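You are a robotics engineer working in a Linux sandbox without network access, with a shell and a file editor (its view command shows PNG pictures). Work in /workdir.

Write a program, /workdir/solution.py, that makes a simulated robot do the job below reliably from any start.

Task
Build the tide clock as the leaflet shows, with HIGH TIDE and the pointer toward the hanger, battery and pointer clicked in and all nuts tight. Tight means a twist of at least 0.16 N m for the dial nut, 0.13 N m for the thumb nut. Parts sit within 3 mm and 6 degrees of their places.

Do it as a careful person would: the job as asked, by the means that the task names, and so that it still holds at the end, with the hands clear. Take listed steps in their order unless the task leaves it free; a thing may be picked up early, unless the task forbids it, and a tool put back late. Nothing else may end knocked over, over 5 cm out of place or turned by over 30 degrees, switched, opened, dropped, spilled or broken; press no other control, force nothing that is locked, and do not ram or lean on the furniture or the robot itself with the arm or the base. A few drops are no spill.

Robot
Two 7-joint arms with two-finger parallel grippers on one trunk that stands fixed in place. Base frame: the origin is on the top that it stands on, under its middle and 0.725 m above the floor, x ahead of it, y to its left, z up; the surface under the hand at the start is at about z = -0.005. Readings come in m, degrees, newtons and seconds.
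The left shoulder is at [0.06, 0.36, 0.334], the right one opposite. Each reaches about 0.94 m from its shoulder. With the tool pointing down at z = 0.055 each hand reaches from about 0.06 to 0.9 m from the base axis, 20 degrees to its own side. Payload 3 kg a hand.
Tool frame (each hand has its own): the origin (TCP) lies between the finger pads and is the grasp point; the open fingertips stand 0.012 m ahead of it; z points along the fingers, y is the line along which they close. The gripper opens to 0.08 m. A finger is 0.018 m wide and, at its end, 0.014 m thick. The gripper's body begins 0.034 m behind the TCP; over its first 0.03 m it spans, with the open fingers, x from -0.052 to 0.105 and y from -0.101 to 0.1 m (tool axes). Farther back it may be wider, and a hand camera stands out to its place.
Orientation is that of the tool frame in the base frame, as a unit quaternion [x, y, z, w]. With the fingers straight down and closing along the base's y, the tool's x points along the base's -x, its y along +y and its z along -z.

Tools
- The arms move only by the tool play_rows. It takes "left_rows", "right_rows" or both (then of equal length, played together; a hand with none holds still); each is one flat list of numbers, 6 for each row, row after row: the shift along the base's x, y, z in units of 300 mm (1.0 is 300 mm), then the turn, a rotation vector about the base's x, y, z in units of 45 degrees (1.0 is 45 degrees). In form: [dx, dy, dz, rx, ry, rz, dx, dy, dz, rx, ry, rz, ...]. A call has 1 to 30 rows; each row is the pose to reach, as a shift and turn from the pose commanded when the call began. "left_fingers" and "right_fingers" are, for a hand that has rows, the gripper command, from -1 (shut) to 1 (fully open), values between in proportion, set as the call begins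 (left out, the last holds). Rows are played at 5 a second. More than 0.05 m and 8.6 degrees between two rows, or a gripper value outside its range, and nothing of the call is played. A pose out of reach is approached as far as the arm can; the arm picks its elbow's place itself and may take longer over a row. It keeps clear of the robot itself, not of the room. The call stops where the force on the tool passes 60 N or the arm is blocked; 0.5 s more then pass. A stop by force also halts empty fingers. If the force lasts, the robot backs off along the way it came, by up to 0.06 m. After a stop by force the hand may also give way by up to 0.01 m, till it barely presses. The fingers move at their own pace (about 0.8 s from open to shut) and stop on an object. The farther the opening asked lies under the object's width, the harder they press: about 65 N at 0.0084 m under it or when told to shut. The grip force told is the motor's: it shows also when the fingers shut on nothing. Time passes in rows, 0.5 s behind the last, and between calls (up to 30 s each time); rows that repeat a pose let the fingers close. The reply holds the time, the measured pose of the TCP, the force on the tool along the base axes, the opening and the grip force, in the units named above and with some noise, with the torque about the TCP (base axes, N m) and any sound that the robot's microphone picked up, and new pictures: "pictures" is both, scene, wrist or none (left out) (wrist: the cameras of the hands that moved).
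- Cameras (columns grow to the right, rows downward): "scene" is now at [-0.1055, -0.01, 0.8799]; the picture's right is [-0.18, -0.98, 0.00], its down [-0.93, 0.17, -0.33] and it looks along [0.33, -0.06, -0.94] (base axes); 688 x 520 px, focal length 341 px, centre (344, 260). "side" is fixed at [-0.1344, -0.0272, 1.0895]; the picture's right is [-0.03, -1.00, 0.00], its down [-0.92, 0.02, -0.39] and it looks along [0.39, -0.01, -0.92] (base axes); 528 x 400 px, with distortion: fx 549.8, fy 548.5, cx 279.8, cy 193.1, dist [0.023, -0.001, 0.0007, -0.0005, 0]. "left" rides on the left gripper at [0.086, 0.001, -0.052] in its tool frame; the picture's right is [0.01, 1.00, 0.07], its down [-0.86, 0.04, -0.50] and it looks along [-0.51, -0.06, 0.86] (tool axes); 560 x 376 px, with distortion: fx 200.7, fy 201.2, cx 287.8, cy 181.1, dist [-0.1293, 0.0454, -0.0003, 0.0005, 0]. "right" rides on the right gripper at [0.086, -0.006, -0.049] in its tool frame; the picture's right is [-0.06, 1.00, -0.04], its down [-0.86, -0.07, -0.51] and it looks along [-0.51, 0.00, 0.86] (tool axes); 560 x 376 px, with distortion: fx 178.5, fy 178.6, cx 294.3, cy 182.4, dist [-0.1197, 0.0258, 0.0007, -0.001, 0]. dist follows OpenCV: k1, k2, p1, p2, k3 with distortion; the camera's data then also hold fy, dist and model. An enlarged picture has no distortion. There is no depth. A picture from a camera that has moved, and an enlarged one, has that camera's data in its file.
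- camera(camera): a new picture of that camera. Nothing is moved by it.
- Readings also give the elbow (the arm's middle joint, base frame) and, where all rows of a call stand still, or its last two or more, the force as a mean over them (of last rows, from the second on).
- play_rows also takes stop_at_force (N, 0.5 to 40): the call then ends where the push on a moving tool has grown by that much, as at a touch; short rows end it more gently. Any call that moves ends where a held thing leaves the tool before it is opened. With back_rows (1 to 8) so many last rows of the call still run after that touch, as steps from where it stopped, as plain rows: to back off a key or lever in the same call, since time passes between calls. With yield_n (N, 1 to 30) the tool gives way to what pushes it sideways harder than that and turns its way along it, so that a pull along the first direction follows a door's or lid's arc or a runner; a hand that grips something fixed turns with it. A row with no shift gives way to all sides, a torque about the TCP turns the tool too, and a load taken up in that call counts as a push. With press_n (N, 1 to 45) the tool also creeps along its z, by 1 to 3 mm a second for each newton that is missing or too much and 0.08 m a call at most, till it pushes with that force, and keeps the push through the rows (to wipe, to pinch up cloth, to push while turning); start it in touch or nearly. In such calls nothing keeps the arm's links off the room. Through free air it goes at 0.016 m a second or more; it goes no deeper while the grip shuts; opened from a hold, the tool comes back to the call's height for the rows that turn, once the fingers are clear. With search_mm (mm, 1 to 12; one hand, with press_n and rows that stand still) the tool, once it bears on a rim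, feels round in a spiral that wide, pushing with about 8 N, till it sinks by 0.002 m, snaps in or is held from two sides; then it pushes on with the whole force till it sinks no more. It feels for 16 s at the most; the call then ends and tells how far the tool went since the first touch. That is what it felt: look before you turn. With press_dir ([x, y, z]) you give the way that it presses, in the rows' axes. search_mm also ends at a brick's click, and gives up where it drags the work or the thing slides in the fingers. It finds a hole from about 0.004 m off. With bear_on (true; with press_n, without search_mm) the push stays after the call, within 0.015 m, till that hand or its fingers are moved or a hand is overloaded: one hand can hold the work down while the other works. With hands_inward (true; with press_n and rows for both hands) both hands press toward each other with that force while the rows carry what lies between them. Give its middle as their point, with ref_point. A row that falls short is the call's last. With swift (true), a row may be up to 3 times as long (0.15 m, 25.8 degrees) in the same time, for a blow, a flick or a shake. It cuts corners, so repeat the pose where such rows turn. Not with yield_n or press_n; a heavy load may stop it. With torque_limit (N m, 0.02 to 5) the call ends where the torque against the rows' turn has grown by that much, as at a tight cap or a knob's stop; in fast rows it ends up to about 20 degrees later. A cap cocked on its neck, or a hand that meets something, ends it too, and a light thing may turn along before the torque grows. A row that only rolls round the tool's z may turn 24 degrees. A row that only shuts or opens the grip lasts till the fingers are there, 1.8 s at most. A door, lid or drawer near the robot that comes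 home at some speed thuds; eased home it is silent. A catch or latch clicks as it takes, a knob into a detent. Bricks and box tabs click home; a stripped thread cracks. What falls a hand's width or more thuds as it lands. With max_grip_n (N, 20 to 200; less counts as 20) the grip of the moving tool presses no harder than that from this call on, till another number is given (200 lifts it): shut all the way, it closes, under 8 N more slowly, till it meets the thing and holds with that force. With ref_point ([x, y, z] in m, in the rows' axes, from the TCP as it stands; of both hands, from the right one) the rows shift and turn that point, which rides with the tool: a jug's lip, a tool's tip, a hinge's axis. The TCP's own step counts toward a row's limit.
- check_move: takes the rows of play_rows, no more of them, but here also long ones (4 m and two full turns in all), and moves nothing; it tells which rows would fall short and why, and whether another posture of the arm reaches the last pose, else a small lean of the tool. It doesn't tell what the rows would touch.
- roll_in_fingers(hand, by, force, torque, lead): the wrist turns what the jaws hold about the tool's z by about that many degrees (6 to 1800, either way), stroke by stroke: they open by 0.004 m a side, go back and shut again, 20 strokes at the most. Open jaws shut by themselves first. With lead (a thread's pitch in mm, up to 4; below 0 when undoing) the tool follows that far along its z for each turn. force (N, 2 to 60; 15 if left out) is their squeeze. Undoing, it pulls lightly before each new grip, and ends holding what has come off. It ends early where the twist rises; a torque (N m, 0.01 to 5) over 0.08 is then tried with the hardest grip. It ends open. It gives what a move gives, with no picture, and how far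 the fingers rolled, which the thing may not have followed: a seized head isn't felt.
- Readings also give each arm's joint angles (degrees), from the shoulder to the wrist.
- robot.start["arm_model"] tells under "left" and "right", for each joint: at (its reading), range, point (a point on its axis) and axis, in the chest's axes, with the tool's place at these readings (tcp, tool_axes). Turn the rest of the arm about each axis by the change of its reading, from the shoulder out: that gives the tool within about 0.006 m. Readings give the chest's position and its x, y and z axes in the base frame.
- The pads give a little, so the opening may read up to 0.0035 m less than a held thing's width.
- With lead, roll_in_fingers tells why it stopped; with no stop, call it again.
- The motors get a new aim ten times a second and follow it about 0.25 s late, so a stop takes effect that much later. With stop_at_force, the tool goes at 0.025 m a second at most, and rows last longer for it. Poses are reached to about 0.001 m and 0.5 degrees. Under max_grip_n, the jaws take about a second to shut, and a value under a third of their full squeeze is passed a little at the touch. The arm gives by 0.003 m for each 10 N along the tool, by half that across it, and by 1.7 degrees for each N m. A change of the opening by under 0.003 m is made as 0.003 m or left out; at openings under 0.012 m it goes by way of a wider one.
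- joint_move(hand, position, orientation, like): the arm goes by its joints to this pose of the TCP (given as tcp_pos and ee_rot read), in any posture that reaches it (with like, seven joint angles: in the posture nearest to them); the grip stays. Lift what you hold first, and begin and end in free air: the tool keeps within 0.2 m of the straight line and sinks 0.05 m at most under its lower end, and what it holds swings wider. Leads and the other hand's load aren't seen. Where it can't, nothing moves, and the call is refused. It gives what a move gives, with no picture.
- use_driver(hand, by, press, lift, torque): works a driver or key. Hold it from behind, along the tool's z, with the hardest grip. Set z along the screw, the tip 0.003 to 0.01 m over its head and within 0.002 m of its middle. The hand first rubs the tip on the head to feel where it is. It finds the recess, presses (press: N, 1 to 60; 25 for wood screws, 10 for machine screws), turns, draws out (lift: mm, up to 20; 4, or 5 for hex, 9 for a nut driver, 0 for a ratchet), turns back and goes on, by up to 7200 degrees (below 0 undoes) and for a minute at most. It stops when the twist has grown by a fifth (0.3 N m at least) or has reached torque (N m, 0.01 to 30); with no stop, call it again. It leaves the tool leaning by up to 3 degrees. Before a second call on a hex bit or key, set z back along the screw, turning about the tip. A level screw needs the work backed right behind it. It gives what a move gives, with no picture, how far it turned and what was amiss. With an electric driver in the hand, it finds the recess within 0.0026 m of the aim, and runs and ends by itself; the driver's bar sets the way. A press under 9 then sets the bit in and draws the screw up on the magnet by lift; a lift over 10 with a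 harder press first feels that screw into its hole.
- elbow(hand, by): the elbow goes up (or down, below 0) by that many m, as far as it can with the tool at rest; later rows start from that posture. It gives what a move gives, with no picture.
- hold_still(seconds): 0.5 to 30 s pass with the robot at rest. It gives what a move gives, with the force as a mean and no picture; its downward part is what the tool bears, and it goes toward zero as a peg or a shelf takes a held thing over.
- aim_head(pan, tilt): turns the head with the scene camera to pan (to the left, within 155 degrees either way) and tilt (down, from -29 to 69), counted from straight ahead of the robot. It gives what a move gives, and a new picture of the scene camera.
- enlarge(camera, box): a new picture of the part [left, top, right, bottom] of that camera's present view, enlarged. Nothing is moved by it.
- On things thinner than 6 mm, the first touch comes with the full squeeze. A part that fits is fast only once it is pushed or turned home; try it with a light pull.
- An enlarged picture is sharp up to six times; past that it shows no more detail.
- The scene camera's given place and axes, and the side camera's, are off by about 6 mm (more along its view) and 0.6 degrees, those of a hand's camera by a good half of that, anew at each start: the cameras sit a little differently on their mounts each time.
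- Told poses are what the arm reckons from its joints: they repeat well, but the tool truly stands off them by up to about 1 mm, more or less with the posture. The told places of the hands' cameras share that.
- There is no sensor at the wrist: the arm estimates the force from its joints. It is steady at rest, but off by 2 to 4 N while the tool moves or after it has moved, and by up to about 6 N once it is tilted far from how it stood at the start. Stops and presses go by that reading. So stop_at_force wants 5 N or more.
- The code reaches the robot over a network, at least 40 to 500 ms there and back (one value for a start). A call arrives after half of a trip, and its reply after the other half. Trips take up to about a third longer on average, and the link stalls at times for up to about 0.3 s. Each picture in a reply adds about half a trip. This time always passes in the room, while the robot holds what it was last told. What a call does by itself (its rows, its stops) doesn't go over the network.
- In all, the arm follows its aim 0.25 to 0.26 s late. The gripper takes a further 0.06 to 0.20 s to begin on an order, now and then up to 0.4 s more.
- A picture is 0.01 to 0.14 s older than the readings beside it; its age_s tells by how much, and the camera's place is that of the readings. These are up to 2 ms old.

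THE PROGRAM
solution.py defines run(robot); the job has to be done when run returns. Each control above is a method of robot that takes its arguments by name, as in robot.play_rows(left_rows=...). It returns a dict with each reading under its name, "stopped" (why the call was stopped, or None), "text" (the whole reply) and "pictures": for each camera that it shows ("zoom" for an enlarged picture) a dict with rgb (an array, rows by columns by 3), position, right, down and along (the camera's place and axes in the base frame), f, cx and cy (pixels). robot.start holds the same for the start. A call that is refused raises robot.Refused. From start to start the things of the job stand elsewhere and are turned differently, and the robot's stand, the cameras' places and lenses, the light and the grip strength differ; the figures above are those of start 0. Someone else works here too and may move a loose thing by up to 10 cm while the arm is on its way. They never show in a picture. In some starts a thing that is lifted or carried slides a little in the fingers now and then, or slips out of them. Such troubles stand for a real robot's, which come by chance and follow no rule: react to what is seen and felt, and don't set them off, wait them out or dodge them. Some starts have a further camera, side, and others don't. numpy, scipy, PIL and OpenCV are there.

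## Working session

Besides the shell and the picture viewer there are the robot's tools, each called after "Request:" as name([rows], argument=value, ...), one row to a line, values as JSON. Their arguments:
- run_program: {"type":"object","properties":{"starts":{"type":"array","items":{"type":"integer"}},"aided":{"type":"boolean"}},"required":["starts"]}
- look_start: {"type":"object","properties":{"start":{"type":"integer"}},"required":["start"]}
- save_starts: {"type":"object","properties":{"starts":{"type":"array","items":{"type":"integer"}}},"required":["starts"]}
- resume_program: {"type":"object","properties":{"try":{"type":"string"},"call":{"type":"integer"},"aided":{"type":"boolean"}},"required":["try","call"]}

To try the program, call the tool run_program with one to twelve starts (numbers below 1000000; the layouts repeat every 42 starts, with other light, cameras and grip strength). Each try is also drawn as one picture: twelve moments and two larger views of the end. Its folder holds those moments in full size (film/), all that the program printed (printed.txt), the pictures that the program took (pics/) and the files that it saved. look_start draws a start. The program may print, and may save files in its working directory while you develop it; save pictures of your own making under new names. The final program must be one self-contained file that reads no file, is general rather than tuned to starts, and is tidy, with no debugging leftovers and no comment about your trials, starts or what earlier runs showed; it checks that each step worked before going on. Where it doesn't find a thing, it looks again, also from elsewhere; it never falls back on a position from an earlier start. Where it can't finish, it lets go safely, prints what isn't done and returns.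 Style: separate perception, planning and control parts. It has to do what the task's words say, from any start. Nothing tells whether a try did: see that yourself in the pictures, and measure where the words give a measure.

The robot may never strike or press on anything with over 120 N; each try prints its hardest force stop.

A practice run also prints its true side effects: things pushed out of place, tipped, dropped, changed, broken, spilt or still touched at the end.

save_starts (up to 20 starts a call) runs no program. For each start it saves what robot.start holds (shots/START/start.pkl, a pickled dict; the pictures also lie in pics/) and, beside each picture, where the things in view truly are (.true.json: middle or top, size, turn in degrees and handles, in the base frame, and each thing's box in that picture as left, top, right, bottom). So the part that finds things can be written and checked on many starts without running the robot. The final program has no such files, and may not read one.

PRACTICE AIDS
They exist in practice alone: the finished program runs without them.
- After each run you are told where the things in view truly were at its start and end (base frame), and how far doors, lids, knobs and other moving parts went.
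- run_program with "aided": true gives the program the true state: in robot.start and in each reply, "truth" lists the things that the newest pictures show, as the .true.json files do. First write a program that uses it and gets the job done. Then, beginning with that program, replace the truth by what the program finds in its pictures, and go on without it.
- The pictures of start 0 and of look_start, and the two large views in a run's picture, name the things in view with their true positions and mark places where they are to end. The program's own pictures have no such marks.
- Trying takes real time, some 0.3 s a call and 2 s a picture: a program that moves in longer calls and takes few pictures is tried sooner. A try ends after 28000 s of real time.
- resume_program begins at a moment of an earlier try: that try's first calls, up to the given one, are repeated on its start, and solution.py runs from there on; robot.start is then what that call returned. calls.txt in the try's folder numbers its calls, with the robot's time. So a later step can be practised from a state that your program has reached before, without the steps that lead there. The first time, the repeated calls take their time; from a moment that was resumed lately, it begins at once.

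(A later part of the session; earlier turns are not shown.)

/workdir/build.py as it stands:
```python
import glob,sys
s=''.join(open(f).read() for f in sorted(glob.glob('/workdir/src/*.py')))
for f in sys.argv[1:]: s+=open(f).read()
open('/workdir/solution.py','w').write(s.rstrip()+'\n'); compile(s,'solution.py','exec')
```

```bash
cd /workdir && python build.py dev/x_drop.py && cat dev/hooks.py && cat dev/x_log.py dev/x_once.py lg lf
```

```text
import sys,time,pickle,traceback,os,numpy as np,cv2
SKIP=('left_','right_','chest','head','clock','left joints','right joints')
def go(G,robot,main,stop_on_setback=False):
    log=open('log.txt','w',buffering=1); t0=time.time(); N=[0]; TR={}; depth=[0]; clock=[0]; out=sys.stdout
    def L(*a): print('%3d %4.0f'%(N[0],clock[0]),*a,file=log)
    G['L']=L; G['TR']=TR; G['N']=N
    def P(*a): L('PRINT',*a); print('[%d]'%N[0],*a,file=out)
    G['print']=P
    f3=lambda v,k=1000:'['+' '.join('%.1f'%(x*k) for x in v)+']'
    class Proxy:
        start=robot.start; Refused=robot.Refused
        def __reduce__(s): return (int,())
        def __getattr__(s,name):
            def call(**kw):
                N[0]+=1
                if N[0]>2600 or time.time()-t0>5400: raise RuntimeError('dev limit')
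                try: o=getattr(robot,name)(**kw)
                except robot.Refused as e: L('  . REFUSED',name,e); raise
                clock[0]=o.get('clock',clock[0])
                if o.get('truth') is not None: TR[N[0]]=o['truth']
                h=kw.get('hand') or next((h for h in('left','right') if h+'_rows' in kw),None)
                ex=' | '.join(l for l in o['text'].split('\n') if not l.startswith(SKIP)).replace("the force on the tool changed by as much as was asked; the commanded pose now lies on the row's line, as far along as the tool got",'FORCE')
                if name=='check_move': L('  . check',h,'ok' if 'every row' in ex else ex[:260])
                elif h: L('  .',name[:5],h[0],len(kw.get(h+'_rows',()))//6,f3(o[h+'_tcp_pos']),'F',f3(o[h+'_ft_force'],1),'Tz',o[h+'_ft_torque'][2],'w%.1f'%(o[h+'_grip_width']*1e3),'q',np.round(o[h+'_joint angles']).astype(int).tolist(),ex[:200])
                else: L('  .',name,kw.get('camera',''))
                return o
            return call
    fits=[]; _fit=G['fit']
    def fit(body,views,free,screens=(),*a,**k):
        F=_fit(body,views,free,screens,*a,**k); fits.append((F,views,list(screens),body)); return F
    G['fit']=fit; _best=G['best_fit']
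    def best_fit(*a,**k):
        i=len(fits); F=_best(*a,**k); fits[i:]=[x for x in fits[i:] if x[0] is F]; return F
    G['best_fit']=best_fit
    _look=G['Camera'].look
    def look(s,*a,**k): v=_look(s,*a,**k); v.n=N[0]; return v
    G['Camera'].look=look
    OFF={'case':('wooden clock case',-21),'movement':('clock movement',4),'dial':('tide dial',0),'ring':('porthole ring',0),'battery':('clock battery',0),'dial nut':('dial nut',0),'pointer':('clock pointer',-17),'thumb nut':('thumb nut',0)}
    def kindname(b): return next((k.name for k in G['KINDS'] if any(l.shape is b.shape for l in (k,*k.tipped))),'leaflet' if b.shape is G['LEAFLET'] else 'case')
    def err(b,n=None):
        name=kindname(b)
        if name not in OFF or not TR: return ''
        T=[t for k in ([n] if n in TR else sorted(TR)[-5:]) for t in TR[k] if t['name']==OFF[name][0]]
        if not T: return 'no-truth'
        d=lambda t:b.pose.p-np.array([*(np.array(t['centre'])+G['heading'](t['yaw']+90)*OFF[name][1]*b.size*.001)[:2],t['centre'][2]-.007*b.size if name=='battery' else t['foot_top_z'][0]])
        t=min(T,key=lambda t:np.linalg.norm(d(t))); sym=0 if 'nut' in name else 180 if name=='ring' else 360
        return 'ERR'+f3(d(t))+(' y%.1f'%G['wrap'](b.pose.yaw-t['yaw'],sym) if sym else '')+(' truetilt%d'%t['tilt'] if t['tilt'] else '')
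    G['err']=err
    def show(b): return '%s %s yaw%.1f'%(kindname(b)+''.join('*%d'%i for k in G['KINDS'] for i,l in enumerate(k.tipped) if l.shape is b.shape),f3(b.pose.p),b.pose.yaw)+(' tilt%.1f'%b.pose.tilt if b.pose.tilt>0.01 else '')
    def save(tag,F):
        os.makedirs('ov',exist_ok=True); ims={}
        for f,views,screens,_ in F:
            for v in views:
                im=ims.setdefault(getattr(v,'n',0),cv2.resize(v.rgb,None,fx=1.5,fy=1.5,interpolation=cv2.INTER_CUBIC))
                t=G['Trace'](f.body,v,screens)
                if len(t.index):
                    for p,q in zip(t.pixels,t.nearest_edges(.0003)[1]):
                        c=((p+0.5)*1.5-0.5)*16; cv2.circle(im,(int(c[0]),int(c[1])),18,(0,255,0) if q>0.4 else (255,0,255),-1,cv2.LINE_AA,4)
        for n,im in ims.items(): cv2.imwrite('ov_%03d_%s.jpg'%(n,tag),im[...,::-1],[1,88])
    def hook(owner,name,mode):
        f=owner[name] if isinstance(owner,dict) else getattr(owner,name)
        def w(*a,**k):
            i=len(fits)
            if mode=='step': L('>>',name,*[getattr(x,'name',None) or getattr(getattr(x,'kind',None),'name','') for x in a[1:]],getattr(getattr(a[0],'seat',0),'name',''),'real%.0f'%(time.time()-t0))
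            if name=='fit_part':
                B=a[0]; G['BUILDER']=B
                class Pk(pickle.Pickler):
                    def persistent_id(s,o): return ids.get(id(o))
                ids={id(o):k for k,o in consts().items()}; Pk(open('state_%d.pkl'%N[0],'wb')).dump((B,a[1]))
            r=None
            try: r=f(*a,**k); return r
            finally:
                F=fits[i:]
                if name=='inspect': F=[x for x in F if kindname(x[0].body)!='case']
                if name=='tell_lie': F=F[-1:]
                if mode=='fits':
                    for x,v,_,b0 in F: L(' ',name,show(x.body),'d',f3(x.body.pose.p-b0.pose.p),'sc%.2f n%d'%(x.score(),len(x.trust)),err(x.body,v[-1].n))
                    save(name,F)
                if name=='find_again':
                    th=a[2]; L(' ',name,r,show(th.body),'sc%.2f'%th.score,err(th.body,a[3].n)); save(name,[x for x in F if x[0].body is th.body] or F[-1:])
                if name=='gather':
                    for th in a[0].room.things: L('  seen',show(th.body),'sc%.2f'%th.score,err(th.body))
                if name=='calibrate':
                    L('  calib',a[1].hand,f3(a[1].camera.error[:3]),np.round(a[1].camera.error[3:],2),'size%.4f level%.1f'%(a[0].room.size,a[0].room.level*1e3),['%.2f'%x[0].score() for x in F[-8:]],err(a[0].room.clock.body)); save(name,[x for x in F if len(x[1])>2][-1:])
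                if name=='choose' and r: m=r[0]; L('  move',m.hand,'clock' if m.into_clock else 'table',np.round(m.grip.spot,1),m.grip.yaw,'pitch',m.grip.pitch,'cost%.2f'%m.cost)
                if name in('gauge_nut','watch_turning','tighten','push_home'): L('  =',name,r if r is None or isinstance(r,(bool,np.bool_)) else '%.2f'%(r*(1e3 if name=='gauge_nut' else 1)))
                if name=='run_down': L('  = run_stroke',r,'gap %.2f'%(a[0].room.gap(a[0].seat)*1e3))
                if name=='lower_into' and a[1].load: L('  landed at %.2f'%a[0].room.clock.body.to_drawing(a[1].carried.pose.p)[2],'off',f3(a[1].carried.pose.p-a[0].room.seated(a[2]).pose.p))
                if name=='fit_part': del fits[:]
        if isinstance(owner,dict): owner[name]=w
        else: setattr(owner,name,w)
    proxy=Proxy()
    def consts():
        C={'robot':proxy}
        for k,o in G.items():
            if isinstance(o,type) and o.__module__==G['Pose'].__module__: C[k]=o
        for k in (G['CASE'],*G['KINDS']): C['kind '+k.name]=k; C['shape '+k.name]=k.shape
        for k in G['KINDS']:
            for i,l in enumerate(k.tipped): C['lie%d '%i+k.name]=l.shape
        for s in G['SEATS']: C['seat '+s.name]=s
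        return C
    def restore(path):
        C=consts()
        class U(pickle.Unpickler):
            def persistent_load(s,k): return C[k]
        N[0]=int(path.split('_')[-1][:-4]); return U(open(path,'rb')).load()
    G['restore']=restore
    for n in('track_clock','line_up','inspect','watch_turning','gauge_nut','tell_lie'): hook(G['Lookout'],n,'fits')
    hook(G,'triangulate','fits')
    for n in('find_again','gather'): hook(G['Lookout'],n,'')
    for n in('survey','search_table','calibrate','study'): hook(G['Lookout'],n,'step')
    for n in('fit_part','choose','take','set_down','bring_over','lower_into','press_in','push_home','straighten','free_hands'):
        if hasattr(G['Builder'],n): hook(G['Builder'],n,'step')
    for n in('run','run_down','tighten'): hook(G['Screwing'],n,'step')
    try: main(proxy)
    except Exception: L(traceback.format_exc()); P(traceback.format_exc()[-250:])
    L('END real%.0f'%(time.time()-t0)); pickle.dump(TR,open('truth.pkl','wb'))
_run=run
def run(robot):
    import sys; sys.path.insert(0,'/workdir/dev')
    import hooks
    hooks.go(globals(),robot,_run)
TRIES_PER_STEP=4
#!/bin/bash
f=$(ls -d /workdir/runs/$1*/ | head -1)log.txt
awk -v a=${2:-0} -v b=${3:-99999} '$1>=a && $1<=b' $f | if [ -z "$4" ]; then grep -v '   \. \|inspect case'; else sed 's/ q \[[^]]*\]//'; fi | cut -c1-${W:-170}
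#!/bin/bash
awk -v a=$2 -v b=$3 '$1>=a && $1<=b' /workdir/runs/$1/log.txt | grep -v 'seen\|enlarge' | sed 's/hand would fall short//; s/the arm would //; s/play_ //; s/ (the readings are from after the stop)//; s/; the commanded pose is now the measured one//; s/another posture of the arm reaches the last pose/ALT/; s/approached as far as the arm can//' | if [ -z "$Q" ]; then sed 's/ q \[[^]]*\]//'; else cat; fi | cut -c1-${W:-170}
```

Request:
run_program(starts=[44,47,48,49], aided=true)

```text
start 44: the program ran to its end; ended at 251 s after 1175 calls; force stops 0; side effects: none; picture: runs/042_start44/film.png
truly, at the start (base frame, m): wooden clock case middle [0.404, -0.071, 0.024], turned -134.0 degrees; clock movement middle [0.309, 0.097, 0.016], turned -59.0 degrees; tide dial middle [0.352, 0.239, -0.002], turned -94.0 degrees; porthole ring middle [0.431, -0.289, 0.001], turned 33.0 degrees; clock battery middle [0.165, 0.15, -0.001], turned -54.0 degrees; dial nut middle [0.309, -0.362, -0.004], turned -18.0 degrees; clock pointer middle [0.255, -0.187, -0.002], turned -139.0 degrees; thumb nut middle [0.249, 0.019, -0.002], turned -95.0 degrees; thumb nut middle [0.208, -0.102, -0.002], turned -155.0 degrees; leaflet middle [0.643, 0.037, 0.13], turned -82.0 degrees
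truly, at the end (base frame, m): wooden clock case middle [0.404, -0.071, 0.024], turned -134.0 degrees; clock movement middle [0.309, 0.097, 0.016], turned -59.0 degrees; tide dial middle [0.352, 0.239, -0.002], turned -94.0 degrees; porthole ring middle [0.431, -0.289, 0.001], turned 33.0 degrees; clock battery middle [0.165, 0.15, -0.001], turned -54.0 degrees; dial nut middle [0.309, -0.362, -0.004], turned -18.0 degrees; clock pointer middle [0.462, 0.092, -0.002], turned 56.0 degrees; thumb nut middle [0.249, 0.019, -0.002], turned -95.0 degrees; thumb nut middle [0.208, -0.102, -0.002], turned -155.0 degrees; leaflet middle [0.643, 0.037, 0.13], turned -82.0 degrees
[55] got pointer [(0, [255, -187, 76])]
[64] Setback: dropped
[194] Setback: the left arm finds no way to its parking place
[324] Setback: the left arm finds no way to its parking place
[454] Setback: the left arm finds no way to its parking place
[454] FAILED pointer
[782] Setback: the left arm finds no way to its parking place
[912] Setback: the left arm finds no way to its parking place
[1042] Setback: the left arm finds no way to its parking place
[1172] Setback: the left arm finds no way to its parking place
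[1172] FAILED dial nut

start 47: the program ran to its end; ended at 592 s after 371 calls; force stops 0; side effects: none; picture: runs/042_start47/film.png
truly, at the start (base frame, m): wooden clock case middle [0.21, 0.044, 0.025], turned 71.0 degrees; clock movement middle [0.164, 0.17, 0.016], turned 72.0 degrees; tide dial middle [0.422, 0.26, -0.001], turned 159.0 degrees; porthole ring middle [0.406, -0.212, 0.002], turned 27.0 degrees; clock battery middle [0.462, -0.081, 0.0], turned 141.0 degrees; dial nut middle [0.21, -0.278, -0.003], turned 88.0 degrees; clock pointer middle [0.273, 0.315, 0.005], turned 2.0 degrees; thumb nut middle [0.401, 0.092, -0.001], turned -126.0 degrees; thumb nut middle [0.348, 0.014, -0.001], turned -13.0 degrees; leaflet middle [0.642, -0.022, 0.119], turned -91.0 degrees
truly, at the end (base frame, m): wooden clock case middle [0.21, 0.044, 0.025], turned 71.0 degrees; clock movement middle [0.164, 0.17, 0.016], turned 72.0 degrees; tide dial middle [0.422, 0.26, -0.001], turned 159.0 degrees; porthole ring middle [0.356, -0.245, 0.002], turned 27.0 degrees; clock battery middle [0.462, -0.081, 0.0], turned 141.0 degrees; dial nut middle [0.425, 0.007, -0.003], turned 19.0 degrees; clock pointer middle [0.675, -0.235, -0.001], turned -81.0 degrees; thumb nut middle [0.401, 0.092, -0.001], turned -126.0 degrees; thumb nut middle [0.348, 0.014, -0.001], turned -13.0 degrees; leaflet middle [0.642, -0.022, 0.119], turned -91.0 degrees
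[55] got pointer [(0, [273, 315, 75])]
[63] Setback: dropped
[108] moved 0.0 [(0, [536, -292, -1])]
[129] got pointer [(0, [558, -354, 76])]
[135] Setback: dropped
[151] Setback: the right hand cannot get a look at the pointer
[157] Setback: the right hand cannot get a look at the pointer
[213] Setback: the pointer is not where it was seen
[213] FAILED pointer
[236] got dial nut [(0, [211, -277, 73])]
[241] Setback: dropped
[302] moved 60 [(90, [369, 40, 1])]
[323] got dial nut [(180, [463, 56, 73])]
[326] Setback: dropped
[363] got dial nut [(0, [418, 15, 74])]

start 48: the program ran to its end; ended at 499 s after 369 calls; force stops 0; side effects: none; picture: runs/042_start48/film.png
truly, at the start (base frame, m): wooden clock case middle [0.363, 0.109, 0.025], turned -89.0 degrees; clock movement middle [0.217, 0.443, 0.016], turned -120.0 degrees; tide dial middle [0.462, 0.293, -0.002], turned 159.0 degrees; porthole ring middle [0.365, -0.148, 0.002], turned -168.0 degrees; clock battery middle [0.355, 0.302, -0.001], turned -74.0 degrees; dial nut middle [0.181, -0.193, -0.004], turned -162.0 degrees; clock pointer middle [0.221, -0.002, -0.001], turned 1.0 degrees; thumb nut middle [0.503, -0.013, -0.001], turned -8.0 degrees; thumb nut middle [0.48, 0.031, -0.001], turned 86.0 degrees; leaflet middle [0.667, 0.083, 0.128], turned -100.0 degrees
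truly, at the end (base frame, m): wooden clock case middle [0.363, 0.109, 0.025], turned -89.0 degrees; clock movement middle [0.217, 0.443, 0.016], turned -120.0 degrees; tide dial middle [0.462, 0.293, -0.002], turned 159.0 degrees; porthole ring middle [0.365, -0.148, 0.002], turned -168.0 degrees; clock battery middle [0.355, 0.302, -0.001], turned -74.0 degrees; dial nut middle [0.419, -0.018, -0.004], turned 42.0 degrees; clock pointer middle [0.221, -0.037, -0.001], turned -159.0 degrees; thumb nut middle [0.503, -0.013, -0.001], turned -8.0 degrees; thumb nut middle [0.48, 0.031, -0.001], turned 86.0 degrees; leaflet middle [0.667, 0.083, 0.128], turned -100.0 degrees
[60] got pointer [(0, [220, -2, 78])]
[66] Setback: dropped
[122] got pointer [(0, [194, -74, 79])]
[127] Setback: dropped
[171] Setback: the left hand did not get through: stopped in row 7 (left hand): the held thing left the tool; the commanded pose is now the measured one
[240] moved 60 [(88, [221, 15, -3])]
[261] got pointer [(1, [165, -7, 78])]
[285] got dial nut [(0, [182, -193, 76])]
[289] Setback: dropped
[324] got dial nut [(180, [415, 27, 75])]
[327] Setback: dropped
[361] got dial nut [(0, [387, 14, 76])]

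start 49: the program ran to its end; ended at 859 s after 640 calls; force stops 0; side effects: none; picture: runs/042_start49/film.png
truly, at the start (base frame, m): wooden clock case middle [0.227, 0.098, 0.028], turned -17.0 degrees; clock movement middle [0.382, 0.119, 0.018], turned -26.0 degrees; tide dial middle [0.516, 0.277, -0.001], turned 101.0 degrees; porthole ring middle [0.413, -0.146, 0.002], turned -169.0 degrees; clock battery middle [0.349, 0.283, 0.0], turned -94.0 degrees; dial nut middle [0.424, 0.023, -0.003], turned 74.0 degrees; clock pointer middle [0.186, -0.186, -0.001], turned -29.0 degrees; thumb nut middle [0.379, -0.26, -0.001], turned -92.0 degrees; thumb nut middle [0.495, -0.002, -0.001], turned 161.0 degrees; leaflet middle [0.676, -0.004, 0.123], turned -100.0 degrees
truly, at the end (base frame, m): wooden clock case middle [0.227, 0.098, 0.028], turned -17.0 degrees; clock movement middle [0.382, 0.119, 0.018], turned -26.0 degrees; tide dial middle [0.516, 0.277, -0.001], turned 101.0 degrees; porthole ring middle [0.413, -0.146, 0.002], turned -169.0 degrees; clock battery middle [0.349, 0.283, 0.0], turned -94.0 degrees; dial nut middle [0.353, -0.062, 0.001], turned -132.0 degrees; clock pointer middle [0.004, -0.21, -0.004], turned -141.0 degrees; thumb nut middle [0.379, -0.26, -0.001], turned -92.0 degrees; thumb nut middle [0.495, -0.002, -0.001], turned 161.0 degrees; leaflet middle [0.676, -0.004, 0.123], turned -100.0 degrees
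[68] got pointer [(0, [186, -185, 82])]
[72] Setback: dropped
[119] moved 0.0 [(88, [56, -184, -3])]
[146] moved 60 [(88, [530, 108, -3])]
[167] got pointer [(0, [195, -97, 83])]
[171] Setback: dropped
[226] Setback: no hand can get at the pointer
[254] Setback: no hand can get at the pointer
[281] Setback: no hand can get at the pointer
[281] FAILED pointer
[302] got dial nut [(0, [423, 23, 80])]
[307] Setback: dropped
[417] Setback: no hand can get at the dial nut
[527] Setback: no hand can get at the dial nut
[637] Setback: no hand can get at the dial nut
[637] FAILED dial nut
```

```bash
cd /workdir && cat src/k_arm.py
```

```text
# ======================================================================================
# Control: arms and cameras
# ======================================================================================

GIVE = vec(0.15, 0.15, 0.3) * MM  # how far an arm with its tool pointing down yields for each newton
TOUCH_FORCE, GUARD_FORCE = 6.0, 10.0
ROLL_STEP = 23.5


class Setback(Exception):
    """A step did not work out and may be tried again."""


class Camera:
    """A camera on a carrier. error is how it truly sits on its mount, tone how the table looks to it."""

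    def __init__(self, robot, name, picture, carrier):
        self.robot, self.name = robot, name
        self.mount = carrier.inverse() @ camera_pose(picture)
        self.frame = vec(*picture["rgb"].shape[1::-1])
        self.focal, self.centre = picture["f"], vec(picture["cx"], picture["cy"])
        self.bend = picture.get("dist", (0, 0))[:2]
        self.half_angle = math.degrees(math.atan2(min(self.centre[1], self.frame[1] - self.centre[1]), self.focal))
        self.error = np.zeros(6)
        self.tone = None

    def box(self, carrier, points, margin):
        """The part of the picture that holds some points and a margin round them."""
        local = (carrier @ self.mount).local(points)
        depth = np.maximum(local[:, 2:], 0.03)
        flat = local[:, :2] / depth
        square = np.minimum((flat ** 2).sum(axis=1, keepdims=True), 2.5)
        pixels = flat * (1 + self.bend[0] * square + self.bend[1] * square ** 2) * self.focal + self.centre
        low = np.clip((pixels - margin * self.focal / depth).min(axis=0), 0, self.frame)
        high = np.clip((pixels + margin * self.focal / depth).max(axis=0), 0, self.frame)
        sides = self.frame * max(*((high - low) / self.frame), 1 / 6)
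        corner = np.clip((low + high - sides) / 2, 0, self.frame - sides)
        return *corner, *(corner + sides)

    def look(self, carrier, points=None, margin=0.0, screens=()):
        box = (0, 0, *self.frame) if points is None else self.box(carrier, points, margin)
        reply = self.robot.enlarge(camera=self.name, box=[int(value) for value in box])
        return View(reply["pictures"]["zoom"], self.error, screens)


def encode(start, poses):
    """Poses as the robot's rows, counted from a commanded pose; turns run on past half a circle."""
    rows, last = [], np.zeros(3)
    for pose in poses:
        rotvec = turn_between(start.R, pose.R)
        other = rotvec - 360 * unit(rotvec)
        last = other if np.linalg.norm(other - last) < np.linalg.norm(rotvec - last) else rotvec
        rows += [*((pose.p - start.p) / 0.3), *(last / 45)]
    return [float(value) for value in rows]


class Arm:
    """One arm with its gripper and camera. aim is the pose last commanded, pose the one last measured.

    load is the thing in the fingers, with its body placed in the tool frame.
    """

    def __init__(self, robot, hand, room):
        self.robot, self.hand, self.room = robot, hand, room
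        self.heard_click = False
        self.read(robot.start)
        self.aim = self.pose
        self.camera = Camera(robot, hand, robot.start["pictures"][hand], self.pose)
        self.load = None
        self.parked = False
        self.calibrated = False

    def read(self, reply):
        self.pose = Pose(vec(*reply[self.hand + "_tcp_pos"]), Rotation.from_quat(reply[self.hand + "_ee_rot"]).as_matrix())
        self.elbow = vec(*reply[self.hand + "_elbow"])
        self.force = vec(*reply[self.hand + "_ft_force"])
        self.twist = reply[self.hand + "_ft_torque"][2]
        self.opening = reply[self.hand + "_grip_width"]
        self.heard_click |= any(line.startswith("heard") and ("snap" in line or "click" in line)
                                for line in reply["text"].splitlines())

    @property
    def bulk(self):
        return Bulk(self.opening, self.load and self.load.body)

    @property
    def fingers(self):
        return Body(draw_fingers(round(self.opening / MM)), self.pose)

    @property
    def carried(self):
        return self.load.body.at(self.pose @ self.load.body.pose)

    @property
    def elbow_room(self):
        return self.room.walls.distance(self.elbow[None], 1.0)[0]

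    def look(self, points=None, margin=0.0):
        return self.camera.look(self.pose, points, margin, [self.fingers, self.carried] if self.load else [self.fingers])

    def reaches(self, poses):
        """Whether the robot says that it can follow these rows from where it stands."""
        lowest = int(np.argmin([pose.p[2] for pose in poses]))
        picks = sorted({lowest, *np.linspace(len(poses) - 1, 0, 29).round().astype(int)})
        try:
            reply = self.robot.check_move(**{self.hand + "_rows": encode(self.aim, [poses[k] for k in picks])})
        except self.robot.Refused:
            return False
        return "fall short" not in reply["text"]

    def play(self, poses, opening=None, **options):
        """Plays one call of rows and tells why it stopped early, if it did."""
        options[self.hand + "_rows"] = encode(self.aim, poses)
        if opening is not None:
            options[self.hand + "_fingers"] = float(np.clip(opening / 0.04 - 1, -1, 1))
        reply = self.robot.play_rows(**options)
        self.read(reply)
        self.parked = False
        stopped = reply["stopped"]
        if stopped and "row's line" in stopped:
            way = unit(poses[-1].p - self.aim.p)
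            self.aim = Pose(self.aim.p + way * (way @ (self.pose.p - self.aim.p)), poses[-1].R)
        elif stopped or "out of reach" in reply["text"]:
            self.aim = self.pose
        else:
            self.aim = poses[-1]
        return stopped

    def set_fingers(self, opening):
        self.play([self.aim], opening)

    def raise_elbow(self):
        """Brings back an elbow that has drifted aside."""
        posture = Posture(self.hand, self.aim)
        aside = abs((self.elbow - posture.shoulder) @ heading(posture.swing + 90))
        if aside > (0.04 if self.elbow_room < 0.3 else 0.12):
            self.read(self.robot.elbow(hand=self.hand, by=0.3))

    def follow(self, poses, opening=None, **options):
        """Moves through free air."""
        stopped = self.play(poses, opening, **options)
        if stopped or np.linalg.norm(self.pose.p - poses[-1].p) > 0.006:
            raise Setback(f"the {self.hand} hand did not get through: {stopped or 'out of reach'}")

    def go(self, goal, opening=None):
        """Moves in a straight line; unless that is upward, slowly and ready to stop at a touch."""
        guard = {} if goal.p[2] > self.aim.p[2] + 0.002 else {"stop_at_force": GUARD_FORCE}
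        self.follow(straight(self.aim, goal, 0.025), opening, **guard)

    def way(self, goal, bulk, then=()):
        """Rows that lead to a pose clear of the room, if the robot can follow them and some more."""
        routes = itertools.islice(self.room.routes(self.hand, self.aim, goal, bulk), 6)
        return next((rows for rows in routes if self.reaches([*rows, *then])), None)

    def walk(self, rows, opening=None):
        """Follows rows through free air, in short legs while the elbow is near a wall."""
        while rows:
            count = int(np.clip((self.elbow_room - 0.12) / 0.02, 4, 24))
            self.follow(rows[:count], opening)
            rows = rows[count:]
            if rows:
                self.raise_elbow()

    def travel(self, goal, opening=None, then=()):
        """Goes to a pose by a clear way from which some more rows can be followed; tells if there was such a way."""
        if len(straight(self.aim.at_height(goal.p[2]), goal, 3 * MM)) > 1 or opening is not None:
            self.raise_elbow()
            bulk = replace(self.bulk, opening=max(self.opening, opening or 0))
            rows = self.way(goal, bulk, then)
            if not rows:
                return False
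            above = goal.at_height(max(goal.p[2], self.room.travel_height(goal, bulk)))
            rows = [row for row in rows if flat_distance(row.p, goal.p) > 1e-5 or row.p[2] > above.p[2] - 1e-5]
            self.walk([*rows, above], opening)
        if abs(goal.p[2] - self.aim.p[2]) > 0.5 * MM:
            self.go(goal)
        return True

    def rise(self, extra=0.0):
        """Goes straight up to the height of travel, or as far as the arm can."""
        height = self.room.travel_height(self.aim, self.bulk) + extra
        stopped = height > self.aim.p[2] and self.play(straight(self.aim, self.aim.at_height(height), 0.025))
        if stopped:
            raise Setback(f"the {self.hand} hand was stopped on its way up: {stopped}")

    def swing_to(self, pose):
        """Goes a short way by the joints, to the posture with the elbow straight up."""
        posture, side = Posture(self.hand, pose), np.sign(SHOULDERS[self.hand][1])
        like = vec(-side * posture.swing, -10, 0, 121, 0, 70, side * (posture.yaw - posture.swing - 180))
        reply = self.robot.joint_move(hand=self.hand, position=pose.p.tolist(), like=like.tolist(),
                                      orientation=Rotation.from_matrix(pose.R).as_quat().tolist())
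        self.read(reply)
        self.aim = self.pose if reply["stopped"] else pose
        if reply["stopped"]:
            raise Setback(f"the {self.hand} arm did not get through: {reply['stopped']}")

    def park(self):
        """Takes the arm out of the way of the other one and of the head's view."""
        if self.parked:
            return
        self.raise_elbow()
        rows = next(filter(None, (self.way(place, self.bulk) for place in self.room.parking_places(self.hand))), None)
        if not rows:
            raise Setback(f"the {self.hand} arm finds no way to its parking place")
        low = sum(row.p[2] < 0.22 for row in rows)
        self.walk(rows[:low])
        for pose in reversed(rows[low:][::-4]):
            self.swing_to(pose)
        self.parked = True

    def bear_down(self, force):
        """Aims so far under the tool that the arm's give presses with a force; tells whether something bears it."""
        depth = force * GIVE[2]
        self.play(straight(self.aim, self.aim.at_height(self.pose.p[2] - depth), 2 * MM))
        return self.pose.p[2] - self.aim.p[2] > 0.55 * depth

    def push(self, force, unloaded):
        """Shifts the aim until the tool pushes with a force, counted from the reading that it gave unloaded."""
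        start = self.pose.p
        for _ in range(3):
            missing = force - (unloaded - self.force)
            missing[np.abs(missing) < 3] = 0
            if not missing.any() or np.linalg.norm(self.pose.p - start) > 1.5 * MM:
                return
            if self.play(straight(self.aim, self.aim.shifted(np.clip(missing, -25, 25) * GIVE), 2 * MM)):
                return

    def ease_off(self):
        """Takes the push off the tool, so that it does not spring forward when it lets go."""
        if np.linalg.norm(self.aim.p - self.pose.p) > 5 * MM:
            self.play([Pose(self.pose.p, self.aim.R)])
        self.play([Pose(self.pose.p, self.aim.R)])

    def feel_down(self, z, step=1.5 * MM):
        """Lowers the tool gently toward a height, and tells whether it came to bear on something."""
        for _ in range(12):
            if self.aim.p[2] < z + 0.1 * MM:
                return False
            stopped = self.play(straight(self.aim, self.aim.at_height(z), step)[:30], stop_at_force=TOUCH_FORCE)
            if stopped and "force" not in stopped:
                raise Setback(f"the {self.hand} hand was stopped on its way down: {stopped}")
            if (stopped or self.pose.p[2] > self.aim.p[2] + 0.8 * MM) and self.bear_down(TOUCH_FORCE):
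                return True
        raise Setback(f"the {self.hand} hand cannot get low enough")

    def roll(self, angle, opening=None, end=None):
        """Rolls the upright tool, anticlockwise from above; it may open first, and go on to a point afterwards."""
        count = max(math.ceil(abs(angle) / ROLL_STEP), 1)
        rows = [self.aim.nudged(vec(0, 0, 0, 0, 0, angle * (k + 1) / count)) for k in range(count)]
        stopped = self.play([self.aim, self.aim, *rows, Pose(end, rows[-1].R)] if opening else rows, opening)
        if stopped:
            raise Setback(f"the {self.hand} hand was stopped while turning: {stopped}")
```

```bash
cd /workdir && Q=1 W=230 ./lf 042_start44 55 72; echo; ./lg 042_start47 135 213 | grep -v seen | head -40; echo; ./lg 042_start49 171 226 | grep -v 'seen [cmdrtb]' | head -30; ./lg 042_start49 307 417 | grep -v 'seen [cmrtbp]' | head -30
```

```text
 55   85 PRINT got pointer [(0, [255, -187, 76])]
 56   85   . check left left : row 23, 24, 25, 26, 27, 28, 29 (row 23: joint 5 at its end (1 is at the shoulder); short by 0.015 m and 8.0 degrees; ALT)
 57   85   . check left left : row 23, 24, 25, 26, 27, 28, 29 (row 23: joint 5 at its end (1 is at the shoulder); short by 0.001 m and 12.0 degrees; ALT)
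 58   85   . check left ok
 59   90   . l 19 [300.2 60.1 120.7] F [-0.9 -0.6 -1.6] Tz 0.06 w11.2 q [59, 2, -19, 156, -105, 2, 47] 
 60   93   . l 12 [300.3 60.0 121.2] F [-1.7 -0.9 -2.9] Tz 0.13 w11.2 q [63, -2, -10, 161, -149, 30, 50] 
 61   96   . l 11 [300.1 59.5 121.2] F [-1.6 -0.5 -3.7] Tz 0.01 w11.2 q [66, 4, -3, 170, -149, 66, 14] 
 62   98   . l 9 [435.5 108.2 121.4] F [-2.2 -2.5 -3.7] Tz 0.19 w11.2 q [114, 40, -61, 161, -164, 70, 34] 
 63  100   . l 1 [434.8 108.4 106.7] F [-1.7 -0.6 -2.1] Tz 0.3 w11.2 q [111, 42, -57, 160, -162, 72, 35] 
 64  101   . l 1 [434.9 108.5 106.8] F [-1.8 -0.8 -2.0] Tz 0.32 w40.3 q [111, 42, -57, 160, -162, 72, 35] 
 64  101 PRINT Setback: dropped
 64  101 >> free_hands  real131
 65  101   . l 1 [434.9 108.5 106.8] F [-1.8 -0.9 -2.1] Tz 0.33 w40.3 q [111, 42, -57, 160, -162, 72, 35] 
 66  102   . l 1 [434.9 108.5 106.7] F [-1.7 -0.8 -2.1] Tz 0.3 w19.2 q [111, 42, -57, 160, -162, 72, 35] 
 67  103   . l 2 [434.9 108.7 134.2] F [-1.9 -1.0 -4.1] Tz -0.07 w19.2 q [121, 43, -66, 162, -164, 67, 38] 
 67  103 >> survey  real133
 68  104   . elbow l 0 [435.0 108.6 134.0] F [-1.9 -0.9 -4.1] Tz -0.07 w19.2 q [120, 43, -66, 162, -164, 67, 38] left hand out of reach, : row 1
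 69  104   . check left left : row 2, 3, 4, 5, 6, 7, 8, 9, 10, 11, 12, 13, 14, 15, 16, 17, 18, 19, 20, 21, 22, 23, 24, 25, 26, 27, 28, 29 (row 2: meet the robot's body; short by 0.02 m and 9.0 degrees; another posture of the arm r
 70  104   . check left left : row 2, 3, 4, 5, 6, 7, 8, 9, 10, 11, 12, 13, 14, 15, 16, 17, 18, 19, 20, 21, 22, 23, 24, 25, 26, 27, 28, 29 (row 2: meet the robot's body; short by 0.015 m and 9.0 degrees; another posture of the arm 
 71  104   . check left left : row 1, 2, 3, 4, 5, 6, 7, 8, 9, 10, 11, 12, 13, 14, 15, 16, 17, 18, 19, 20, 21, 22, 23, 24, 25, 26, 27, 28, 29 (row 1: meet the robot's body; short by 0.005 m and 0.0 degrees; another posture of the a
 72  104   . check left left : row 2, 3, 4, 5, 6, 7, 8, 9, 10, 11, 12, 13, 14, 15, 16, 17, 18, 19, 20, 21, 22, 23, 24, 25, 26, 27, 28, 29 (row 2: meet the robot's body; short by 0.015 m and 8.0 degrees; another posture of the arm 

135  196 PRINT Setback: dropped
135  196 >> free_hands  real236
138  199 >> survey  real239
151  209 >> choose pointer pointer  real275
151  209 >> study  pointer   real275
151  209 PRINT Setback: the right hand cannot get a look at the pointer
151  209 >> free_hands  real275
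151  209 >> survey  real275
157  209 >> choose pointer pointer  real321
157  209 >> study  pointer   real321
157  209 PRINT Setback: the right hand cannot get a look at the pointer
157  209 >> free_hands  real322
157  209 >> survey  real322
163  209 >> search_table pointer  real364
179  305 >> calibrate   real396
179  305 >> study  case     real396
182  308   find_again True case [227.9 38.6 -0.2] yaw70.9 sc0.80 ERR[-1.1 1.1 6.8] y-0.1
182  308 >> study  case     real402
185  315   find_again True case [229.1 36.7 -0.2] yaw69.6 sc0.60 ERR[0.1 -0.8 6.8] y-1.4
185  315 >> study  case     real410
188  321   find_again True case [229.3 37.4 -0.2] yaw70.8 sc0.86 ERR[0.3 -0.1 6.8] y-0.2
188  321 >> study  case     real417
191  326   find_again True case [228.1 37.8 -6.9] yaw70.7 sc0.60 ERR[-0.9 0.3 0.1] y-0.3
199  345   calib left [-0.2 -3.3 4.3] [-0.16 -0.19  0.17] size0.9561 level-6.8 ['0.90', '0.91', '0.87', '0.86', '0.90', '0.90', '0.91', '0.87'] ERR[-0.3 0.6 0.2] y-0.3
204  352 >> choose pointer pointer  real445
204  352 >> study  pointer   real447
208  361   find_again False pointer [153.8 310.1 -1.1] yaw-179.3 sc0.52 ERR[-505.2 547.7 6.9] y-98.3 truetilt87
209  361   find_again False pointer [153.8 310.1 -1.1] yaw-179.3 sc0.52 ERR[-505.2 547.7 6.9] y-98.3 truetilt87
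212  369   find_again False pointer [153.8 310.1 -1.1] yaw-179.3 sc0.52 ERR[-505.2 547.7 6.9] y-98.3 truetilt87
213  369   find_again False pointer [153.8 310.1 -1.1] yaw-179.3 sc0.52 ERR[-505.2 547.7 6.9] y-98.3 truetilt87
213  369 PRINT FAILED pointer
213  369 >> free_hands  real473

171  242 PRINT Setback: dropped
171  242 >> free_hands  real286
174  245 >> survey  real288
191  259   seen pointer [20.6 -218.6 -7.3] yaw47.8 sc0.81 ERR[28.1 -22.8 13.7] y-171.2 truetilt134
191  259 >> choose pointer pointer  real320
191  259 >> calibrate   real321
191  259 >> study  case     real321
197  282   find_again True case [222.0 77.0 -14.9] yaw-16.5 sc0.72 ERR[1.6 0.6 -6.9] y0.5
197  282 >> study  case     real336
201  288   find_again True case [219.1 75.8 -14.9] yaw-17.5 sc0.66 ERR[-1.3 -0.6 -6.9] y-0.5
201  288 >> study  case     real344
204  294   find_again True case [221.0 75.8 -14.9] yaw-16.7 sc0.75 ERR[0.6 -0.6 -6.9] y0.3
204  294 >> study  case     real350
208  298   find_again True case [221.6 76.5 -14.9] yaw-16.8 sc0.69 ERR[1.2 0.0 -6.9] y0.2
216  315   calib right [-0.8 2.1 -2.4] [ 0.07  0.25 -0.58] size1.0737 level-7.6 ['0.86', '0.84', '0.84', '0.83', '0.89', '0.86', '0.83', '0.88'] ERR[0.8 -0.4 0.4] y0.8
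218  315 >> study  pointer    real381
222  329   find_again True pointer*4 [17.1 -221.2 -7.6] yaw49.7 sc0.75 ERR[24.5 -25.4 13.4] y-169.3 truetilt134
226  336   tell_lie pointer*4 [17.5 -221.5 -8.5] yaw49.6 d [0.4 -0.3 -0.9] sc0.45 n336 ERR[25.0 -25.7 12.5] y-169.4 truetilt134
226  336 PRINT Setback: no hand can get at the pointer
226  336 >> free_hands  real400
307  488 PRINT Setback: dropped
307  488 >> free_hands  real588
310  491 >> survey  real589
322  498   seen dial [514.5 275.2 -7.6] yaw94.3 sc0.70 ERR[-1.5 -1.8 0.4] y-6.7
322  498   seen dial nut [357.3 -62.1 -7.6] yaw0.0 sc0.59 ERR[4.3 -0.1 3.4] truetilt90
322  498 >> choose dial nut dial nut  real611
324  498 >> study  dial nut    real618
330  519   find_again True dial nut*0 [354.3 -61.2 -7.6] yaw138.2 sc0.90 ERR[1.3 0.8 3.4] truetilt90
334  524   tell_lie dial nut*0 [354.3 -61.2 -7.3] yaw138.0 d [0.0 -0.0 0.2] sc0.51 n127 ERR[1.3 0.8 3.7] truetilt90
341  530 >> study  dial nut    real632
345  538   find_again True dial nut*0 [353.2 -61.2 -7.3] yaw138.3 sc0.89 ERR[0.2 0.8 3.7] truetilt90
349  542   tell_lie dial nut*0 [353.1 -61.3 -7.6] yaw138.0 d [-0.1 -0.1 -0.0] sc0.69 n153 ERR[0.1 0.7 3.4] truetilt90
366  554 >> study  dial nut    real652
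371  560   find_again True dial nut*0 [353.8 -61.1 -7.6] yaw139.4 sc0.89 ERR[0.8 0.9 3.4] truetilt90
375  565   tell_lie dial nut*0 [353.3 -62.0 -7.7] yaw136.5 d [-0.6 -0.9 -0.1] sc0.54 n136 ERR[0.3 0.0 3.3] truetilt90
383  574 >> study  dial nut    real667
387  581   find_again True dial nut*0 [353.3 -61.3 -7.6] yaw137.4 sc0.87 ERR[0.3 0.7 3.4] truetilt90
391  586   tell_lie dial nut*0 [353.2 -61.3 -7.2] yaw137.3 d [-0.1 -0.0 0.4] sc0.68 n157 ERR[0.2 0.7 3.8] truetilt90
408  597 >> study  dial nut    real685
413  603   find_again True dial nut*0 [353.9 -61.1 -7.6] yaw137.6 sc0.88 ERR[0.9 0.9 3.4] truetilt90
417  609   tell_lie dial nut*0 [353.4 -61.8 -7.7] yaw137.8 d [-0.5 -0.6 -0.1] sc0.57 n136 ERR[0.4 0.2 3.3] truetilt90
417  609 PRINT Setback: no hand can get at the dial nut
417  609 >> free_hands  real694
```

```bash
cd /workdir && cat src/g_room.py
```

```text
# ======================================================================================
# Planning: room to move
# ======================================================================================

UPPER_ARM, FOREARM, WRIST_OFFSET, HAND_LENGTH = 0.327, 0.393, 0.088, 0.207
MIDDLE_TWIST = {"left": 135.0, "right": 225.0}
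TWIST_RANGE = 156.0
FINGERTIP = 0.012
ROW_SHIFT, ROW_TURN = 0.044, 7.5


def skin(shape, spacing):
    """Points in metres all over the boxes of a shape."""
    points = []
    for low, high in shape.boxes:
        grid = lattice(*(np.linspace(a, b, math.ceil((b - a) / spacing) + 1) for a, b in zip(low, high)))
        points.append(grid[((grid == low) | (grid == high)).any(axis=1)])
    return np.vstack(points) * MM


PALM_SKIN = skin(PALM, 16)


@lru_cache(maxsize=None)
def finger_skin(opening):
    return skin(draw_fingers(opening), 7)


def lean_and_yaw(R):
    """Splits a tool orientation into its lean from straight down (a rotation vector) and its yaw."""
    lean = unit(np.cross(-UP, R[:, 2])) * math.degrees(math.acos(np.clip(-R[2, 2], -1, 1)))
    return lean, bearing(turn(-lean) @ R[:, 0])


class Posture:
    """Roughly how an arm stands, elbow up, with its tool at a pose."""

    def __init__(self, hand, pose):
        self.shoulder = SHOULDERS[hand]
        self.pose = pose
        flange = pose.apply((0, 0, -HAND_LENGTH))
        self.swing = bearing(flange - self.shoulder)
        self.lean, yaw = lean_and_yaw(pose.R)
        self.twist = wrap(yaw - self.swing - MIDDLE_TWIST[hand])
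        self.yaw = self.swing + MIDDLE_TWIST[hand] + self.twist
        self.wrist = flange - WRIST_OFFSET * unit(np.cross(pose.R[:, 2], heading(self.swing + 90)))
        self.stretch = np.linalg.norm(self.wrist - self.shoulder)

    @property
    def possible(self):
        return 0.176 < self.stretch < 0.716 and abs(self.twist) < TWIST_RANGE

    @property
    def strain(self):
        """0 for an easy posture, about 1 for each joint that nears its limit."""
        return (max(0.0, 0.25 - self.stretch) / 0.04 + max(0.0, self.stretch - 0.62) / 0.08
                + max(0.0, abs(self.twist) - 125) / 30)

    def links(self):
        """Centres and radii of balls that cover the arm behind the gripper."""
        way = unit(self.wrist - self.shoulder)
        along = np.clip((UPPER_ARM ** 2 - FOREARM ** 2 + self.stretch ** 2) / (2 * self.stretch), -UPPER_ARM, UPPER_ARM)
        elbow = (self.shoulder + way * along
                 + np.cross(way, heading(self.swing + 90)) * math.sqrt(UPPER_ARM ** 2 - along ** 2))
        centres = [*self.pose.apply(lattice(0, 0, (-0.13, -0.19, -0.25))), self.wrist, (self.wrist + elbow) / 2, elbow]
        return np.array(centres), vec(0.07, 0.055, 0.055, 0.1, 0.09, 0.1)

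    def polar(self):
        offset = self.pose.p - self.shoulder
        return vec(math.hypot(*offset[:2]), bearing(offset), self.pose.p[2], self.yaw, *self.lean[:2])


def nearer_hand(place):
    return "left" if place[1] > 0.01 else "right"


def from_polar(hand, polar):
    radius, swing, z, yaw, *lean = polar
    return Pose(SHOULDERS[hand] + radius * heading(swing), turn((*lean, 0)) @ pointing_down(yaw)).at_height(z)


def straight(start, end, shift=ROW_SHIFT):
    """Rows from one pose to another in a straight line."""
    count = math.ceil(max(np.linalg.norm(end.p - start.p) / shift,
                          np.linalg.norm(turn_between(start.R, end.R)) / ROW_TURN, 0.5))
    return [start.toward(end, (k + 1) / count) for k in range(count)]


def sweep(hand, corners):
    """Rows along a line of polar coordinates about the arm's own foot, which keeps the wrist in its range."""
    rows = []
    for a, b in zip(corners, corners[1:]):
        step = b - a
        length = math.hypot(step[0], max(a[0], b[0]) * math.radians(step[1]), step[2])
        count = math.ceil(max(length / ROW_SHIFT, (abs(step[3]) + 1.5 * np.linalg.norm(step[4:])) / ROW_TURN))
        rows += [from_polar(hand, a + step * (k + 1) / count) for k in range(count)]
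    return rows


@dataclass
class Bulk:
    """What moves with a hand: its fingers at an opening, and a held body, placed in the tool frame."""
    opening: float
    load: Body = None

    @cached_property
    def fingers(self):
        return finger_skin(round(self.opening / MM))

    @cached_property
    def points(self):
        return np.vstack([self.fingers, self.load.edges]) if self.load else self.fingers


class Room:
    """What is known to stand where."""

    def __init__(self, table):
        self.table = table
        self.walls = Body(draw_walls(table.depth / MM, table.width / MM), table.pose)
        self.size = 1.0
        self.leaflet = None
        self.clock = None
        self.loose = []
        self.fitted = {}

    @property
    def level(self):
        return self.table.pose.p[2]

    @property
    def things(self):
        return [*filter(None, [self.clock]), *self.loose]

    @property
    def fixtures(self):
        return [TRUNK, *filter(None, [self.leaflet])]

    @property
    def obstacles(self):
        return [PLATES, *self.fixtures, *(thing.body for thing in self.things)]

    def screens(self, but=None):
        """The things that may hide another one; the rest does not, as things lie in it."""
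        return [thing.body for thing in self.things if thing is not but and thing.kind is not REST]

    def supposing(self, thing, body):
        """The room as it would be with a loose thing lying as another body, or with None, without it."""
        room = copy(self)
        room.loose = [other for other in self.loose if other is not thing] + ([Thing(thing.kind, body)] if body else [])
        return room

    def height(self, drawn):
        """The height in the room of a height in the case's drawing."""
        return self.level + drawn * self.size * MM

    def correct(self, offset, size):
        """Shifts and scales all that is known, once a hand has measured the case more exactly."""
        self.size = size
        self.table.pose = self.table.pose.shifted(offset)
        self.walls, self.leaflet = self.walls.shifted(offset), self.leaflet.shifted(offset)
        for thing in self.things:
            thing.body = Body(thing.body.shape, thing.body.pose.shifted(offset), size)

    def seated(self, seat):
        """The body of a part where it sits, or where it is to sit."""
        play = self.fitted[SEATS[0]][0] * (1, 1, 0) if seat.on_shaft else 0
        place, yaw = self.fitted.get(seat, (vec(*seat.place) + play, seat.lead))
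        clock = self.clock.body
        return Body(seat.kind.shape, Pose.upright(clock.to_room(place), clock.pose.yaw + yaw), self.size)

    def gap(self, seat):
        """How far a part in the clock still stands above its seat."""
        return (self.fitted[seat][0][2] - seat.place[2]) * self.size * MM

    def set_gap(self, seat, gap):
        self.build_in(seat, self.seated(seat).shifted(UP * (gap - self.gap(seat))))

    def skew(self, seat):
        """How far a part in the clock is turned from the way that it was meant to point."""
        return self.fitted[seat][1] - seat.lead

    def clock_without(self, left_out=None):
        """The case with the parts in it as one body."""
        shape = draw_case(("brass", 52)) if any(seat.kind is RING for seat in self.fitted) else draw_case()
        for seat, (place, yaw) in self.fitted.items():
            if seat is not left_out:
                shape.join(seat.kind.shape, place, yaw)
        return Body(shape, self.clock.body.pose, self.size)

    def build_in(self, seat, body):
        """Notes that a part sits in the clock as this body, or with None that it does not."""
        self.fitted.pop(seat, None)
        if body:
            yaw = wrap(body.pose.yaw - self.clock.body.pose.yaw, seat.kind.symmetry) if seat.kind.symmetry else 0.0
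            place = self.clock.body.to_drawing(body.pose.p)
            place[:2] = seat.place[:2] + np.clip(place - seat.place, -PLAY, PLAY)[:2]
            self.fitted[seat] = (place, yaw)
        self.clock.body = self.clock_without()
        self.clock.kind = replace(CASE, shape=self.clock.body.shape)

    def clearance(self, hand, poses, bulk, handled=None):
        """The least gap between the arm and the room at any of some tool poses; the fingers may touch one thing."""
        tips = np.vstack([pose.apply(bulk.points) for pose in poses])
        palm = np.vstack([pose.apply(PALM_SKIN) for pose in poses])
        whole = np.vstack([tips, palm])
        centres, radii = map(np.concatenate, zip(*(Posture(hand, pose).links() for pose in poses)))
        if palm[:, 2].min() < self.level + 2.5 * MM:
            return 0.0
        gaps = [POST.distance(whole).min() / 2 + 0.0035, (POST.distance(centres, 0.15) - radii).min() / 2 + 0.015]
        for side, body in COLUMNS.items():
            gaps.append(body.distance(whole).min() / 2)
            if side != hand:
                gaps.append((body.distance(centres, 0.15) - radii).min() / 2 + 0.004)
        for body in filter(None, (self.walls, self.leaflet)):
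            gaps += [body.distance(whole).min() - 0.014, (body.distance(centres, 0.15) - radii).min()]
        fingers = Body(draw_fingers(round(bulk.opening / MM)), min(poses, key=lambda pose: pose.p[2]))
        for thing in self.things:
            cradles = handled and thing.kind is REST and flat_distance(thing.body.pose.p, handled.body.pose.p) < 0.022
            if thing is handled or cradles:
                gaps.append(thing.body.distance(palm).min())
            else:
                gaps += [thing.body.distance(whole).min(), fingers.distance(thing.body.edges).min()]
        return min(gaps)

    def travel_height(self, pose, bulk):
        """The TCP height at which the hand and its load pass over everything that lies on the table."""
        hanging = pose.p[2] - pose.apply(np.vstack([bulk.points, PALM_SKIN]))[:, 2].min()
        return self.height(CASE.shape.height) + 0.014 + hanging

    def routes(self, hand, start, end, bulk):
        """Ways from one pose to another that keep clear of the room, the shorter ones first."""
        a, b = Posture(hand, start).polar(), Posture(hand, end).polar()
        lowest = max(self.travel_height(start, bulk), self.travel_height(end, bulk))
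        ends = [pose.at_height(max(pose.p[2], lowest)) for pose in (start, end)]
        needed = min(0.012, self.clearance(hand, ends, bulk)) - 0.002
        for extra in (0.0, 0.07, 0.15, 0.25):
            up, down = a.copy(), b.copy()
            up[2], down[2] = max(a[2], lowest + extra), max(b[2], lowest + extra)
            front = Posture(hand, Pose(vec(0.3, SHOULDERS[hand][1] / 6, 0), start.R)).polar()
            detours = [[], [np.r_[up[:2], down[2:]]], [np.r_[down[:2], up[2:]]],
                       [np.r_[down[0], up[1], down[2:]]], [np.r_[up[0], down[1], up[2:]]],
                       [np.r_[front[:2], up[2:]], np.r_[front[:2], down[2:]]]]
            for detour in detours:
                rows = sweep(hand, [a, up, *detour, down, b]) or [end]
                if self.clearance(hand, [*ends, *(row for row in rows if row.p[2] > lowest - 1e-5)], bulk) >= needed:
                    yield rows

    def parking_places(self, hand):
        """Poses high over an arm's own side of the table, the ones furthest out of the way first."""
        inward = -np.sign(SHOULDERS[hand][1])
        places = [from_polar(hand, (radius, swing, 0.53, swing + 180, 0, 0))
                  for swing in inward * np.arange(0, 70, 10) for radius in (0.34, 0.40, 0.46)]
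        return sorted(places, key=lambda place: -min(self.clearance(hand, [place], Bulk(0.08)), 0.02))
```

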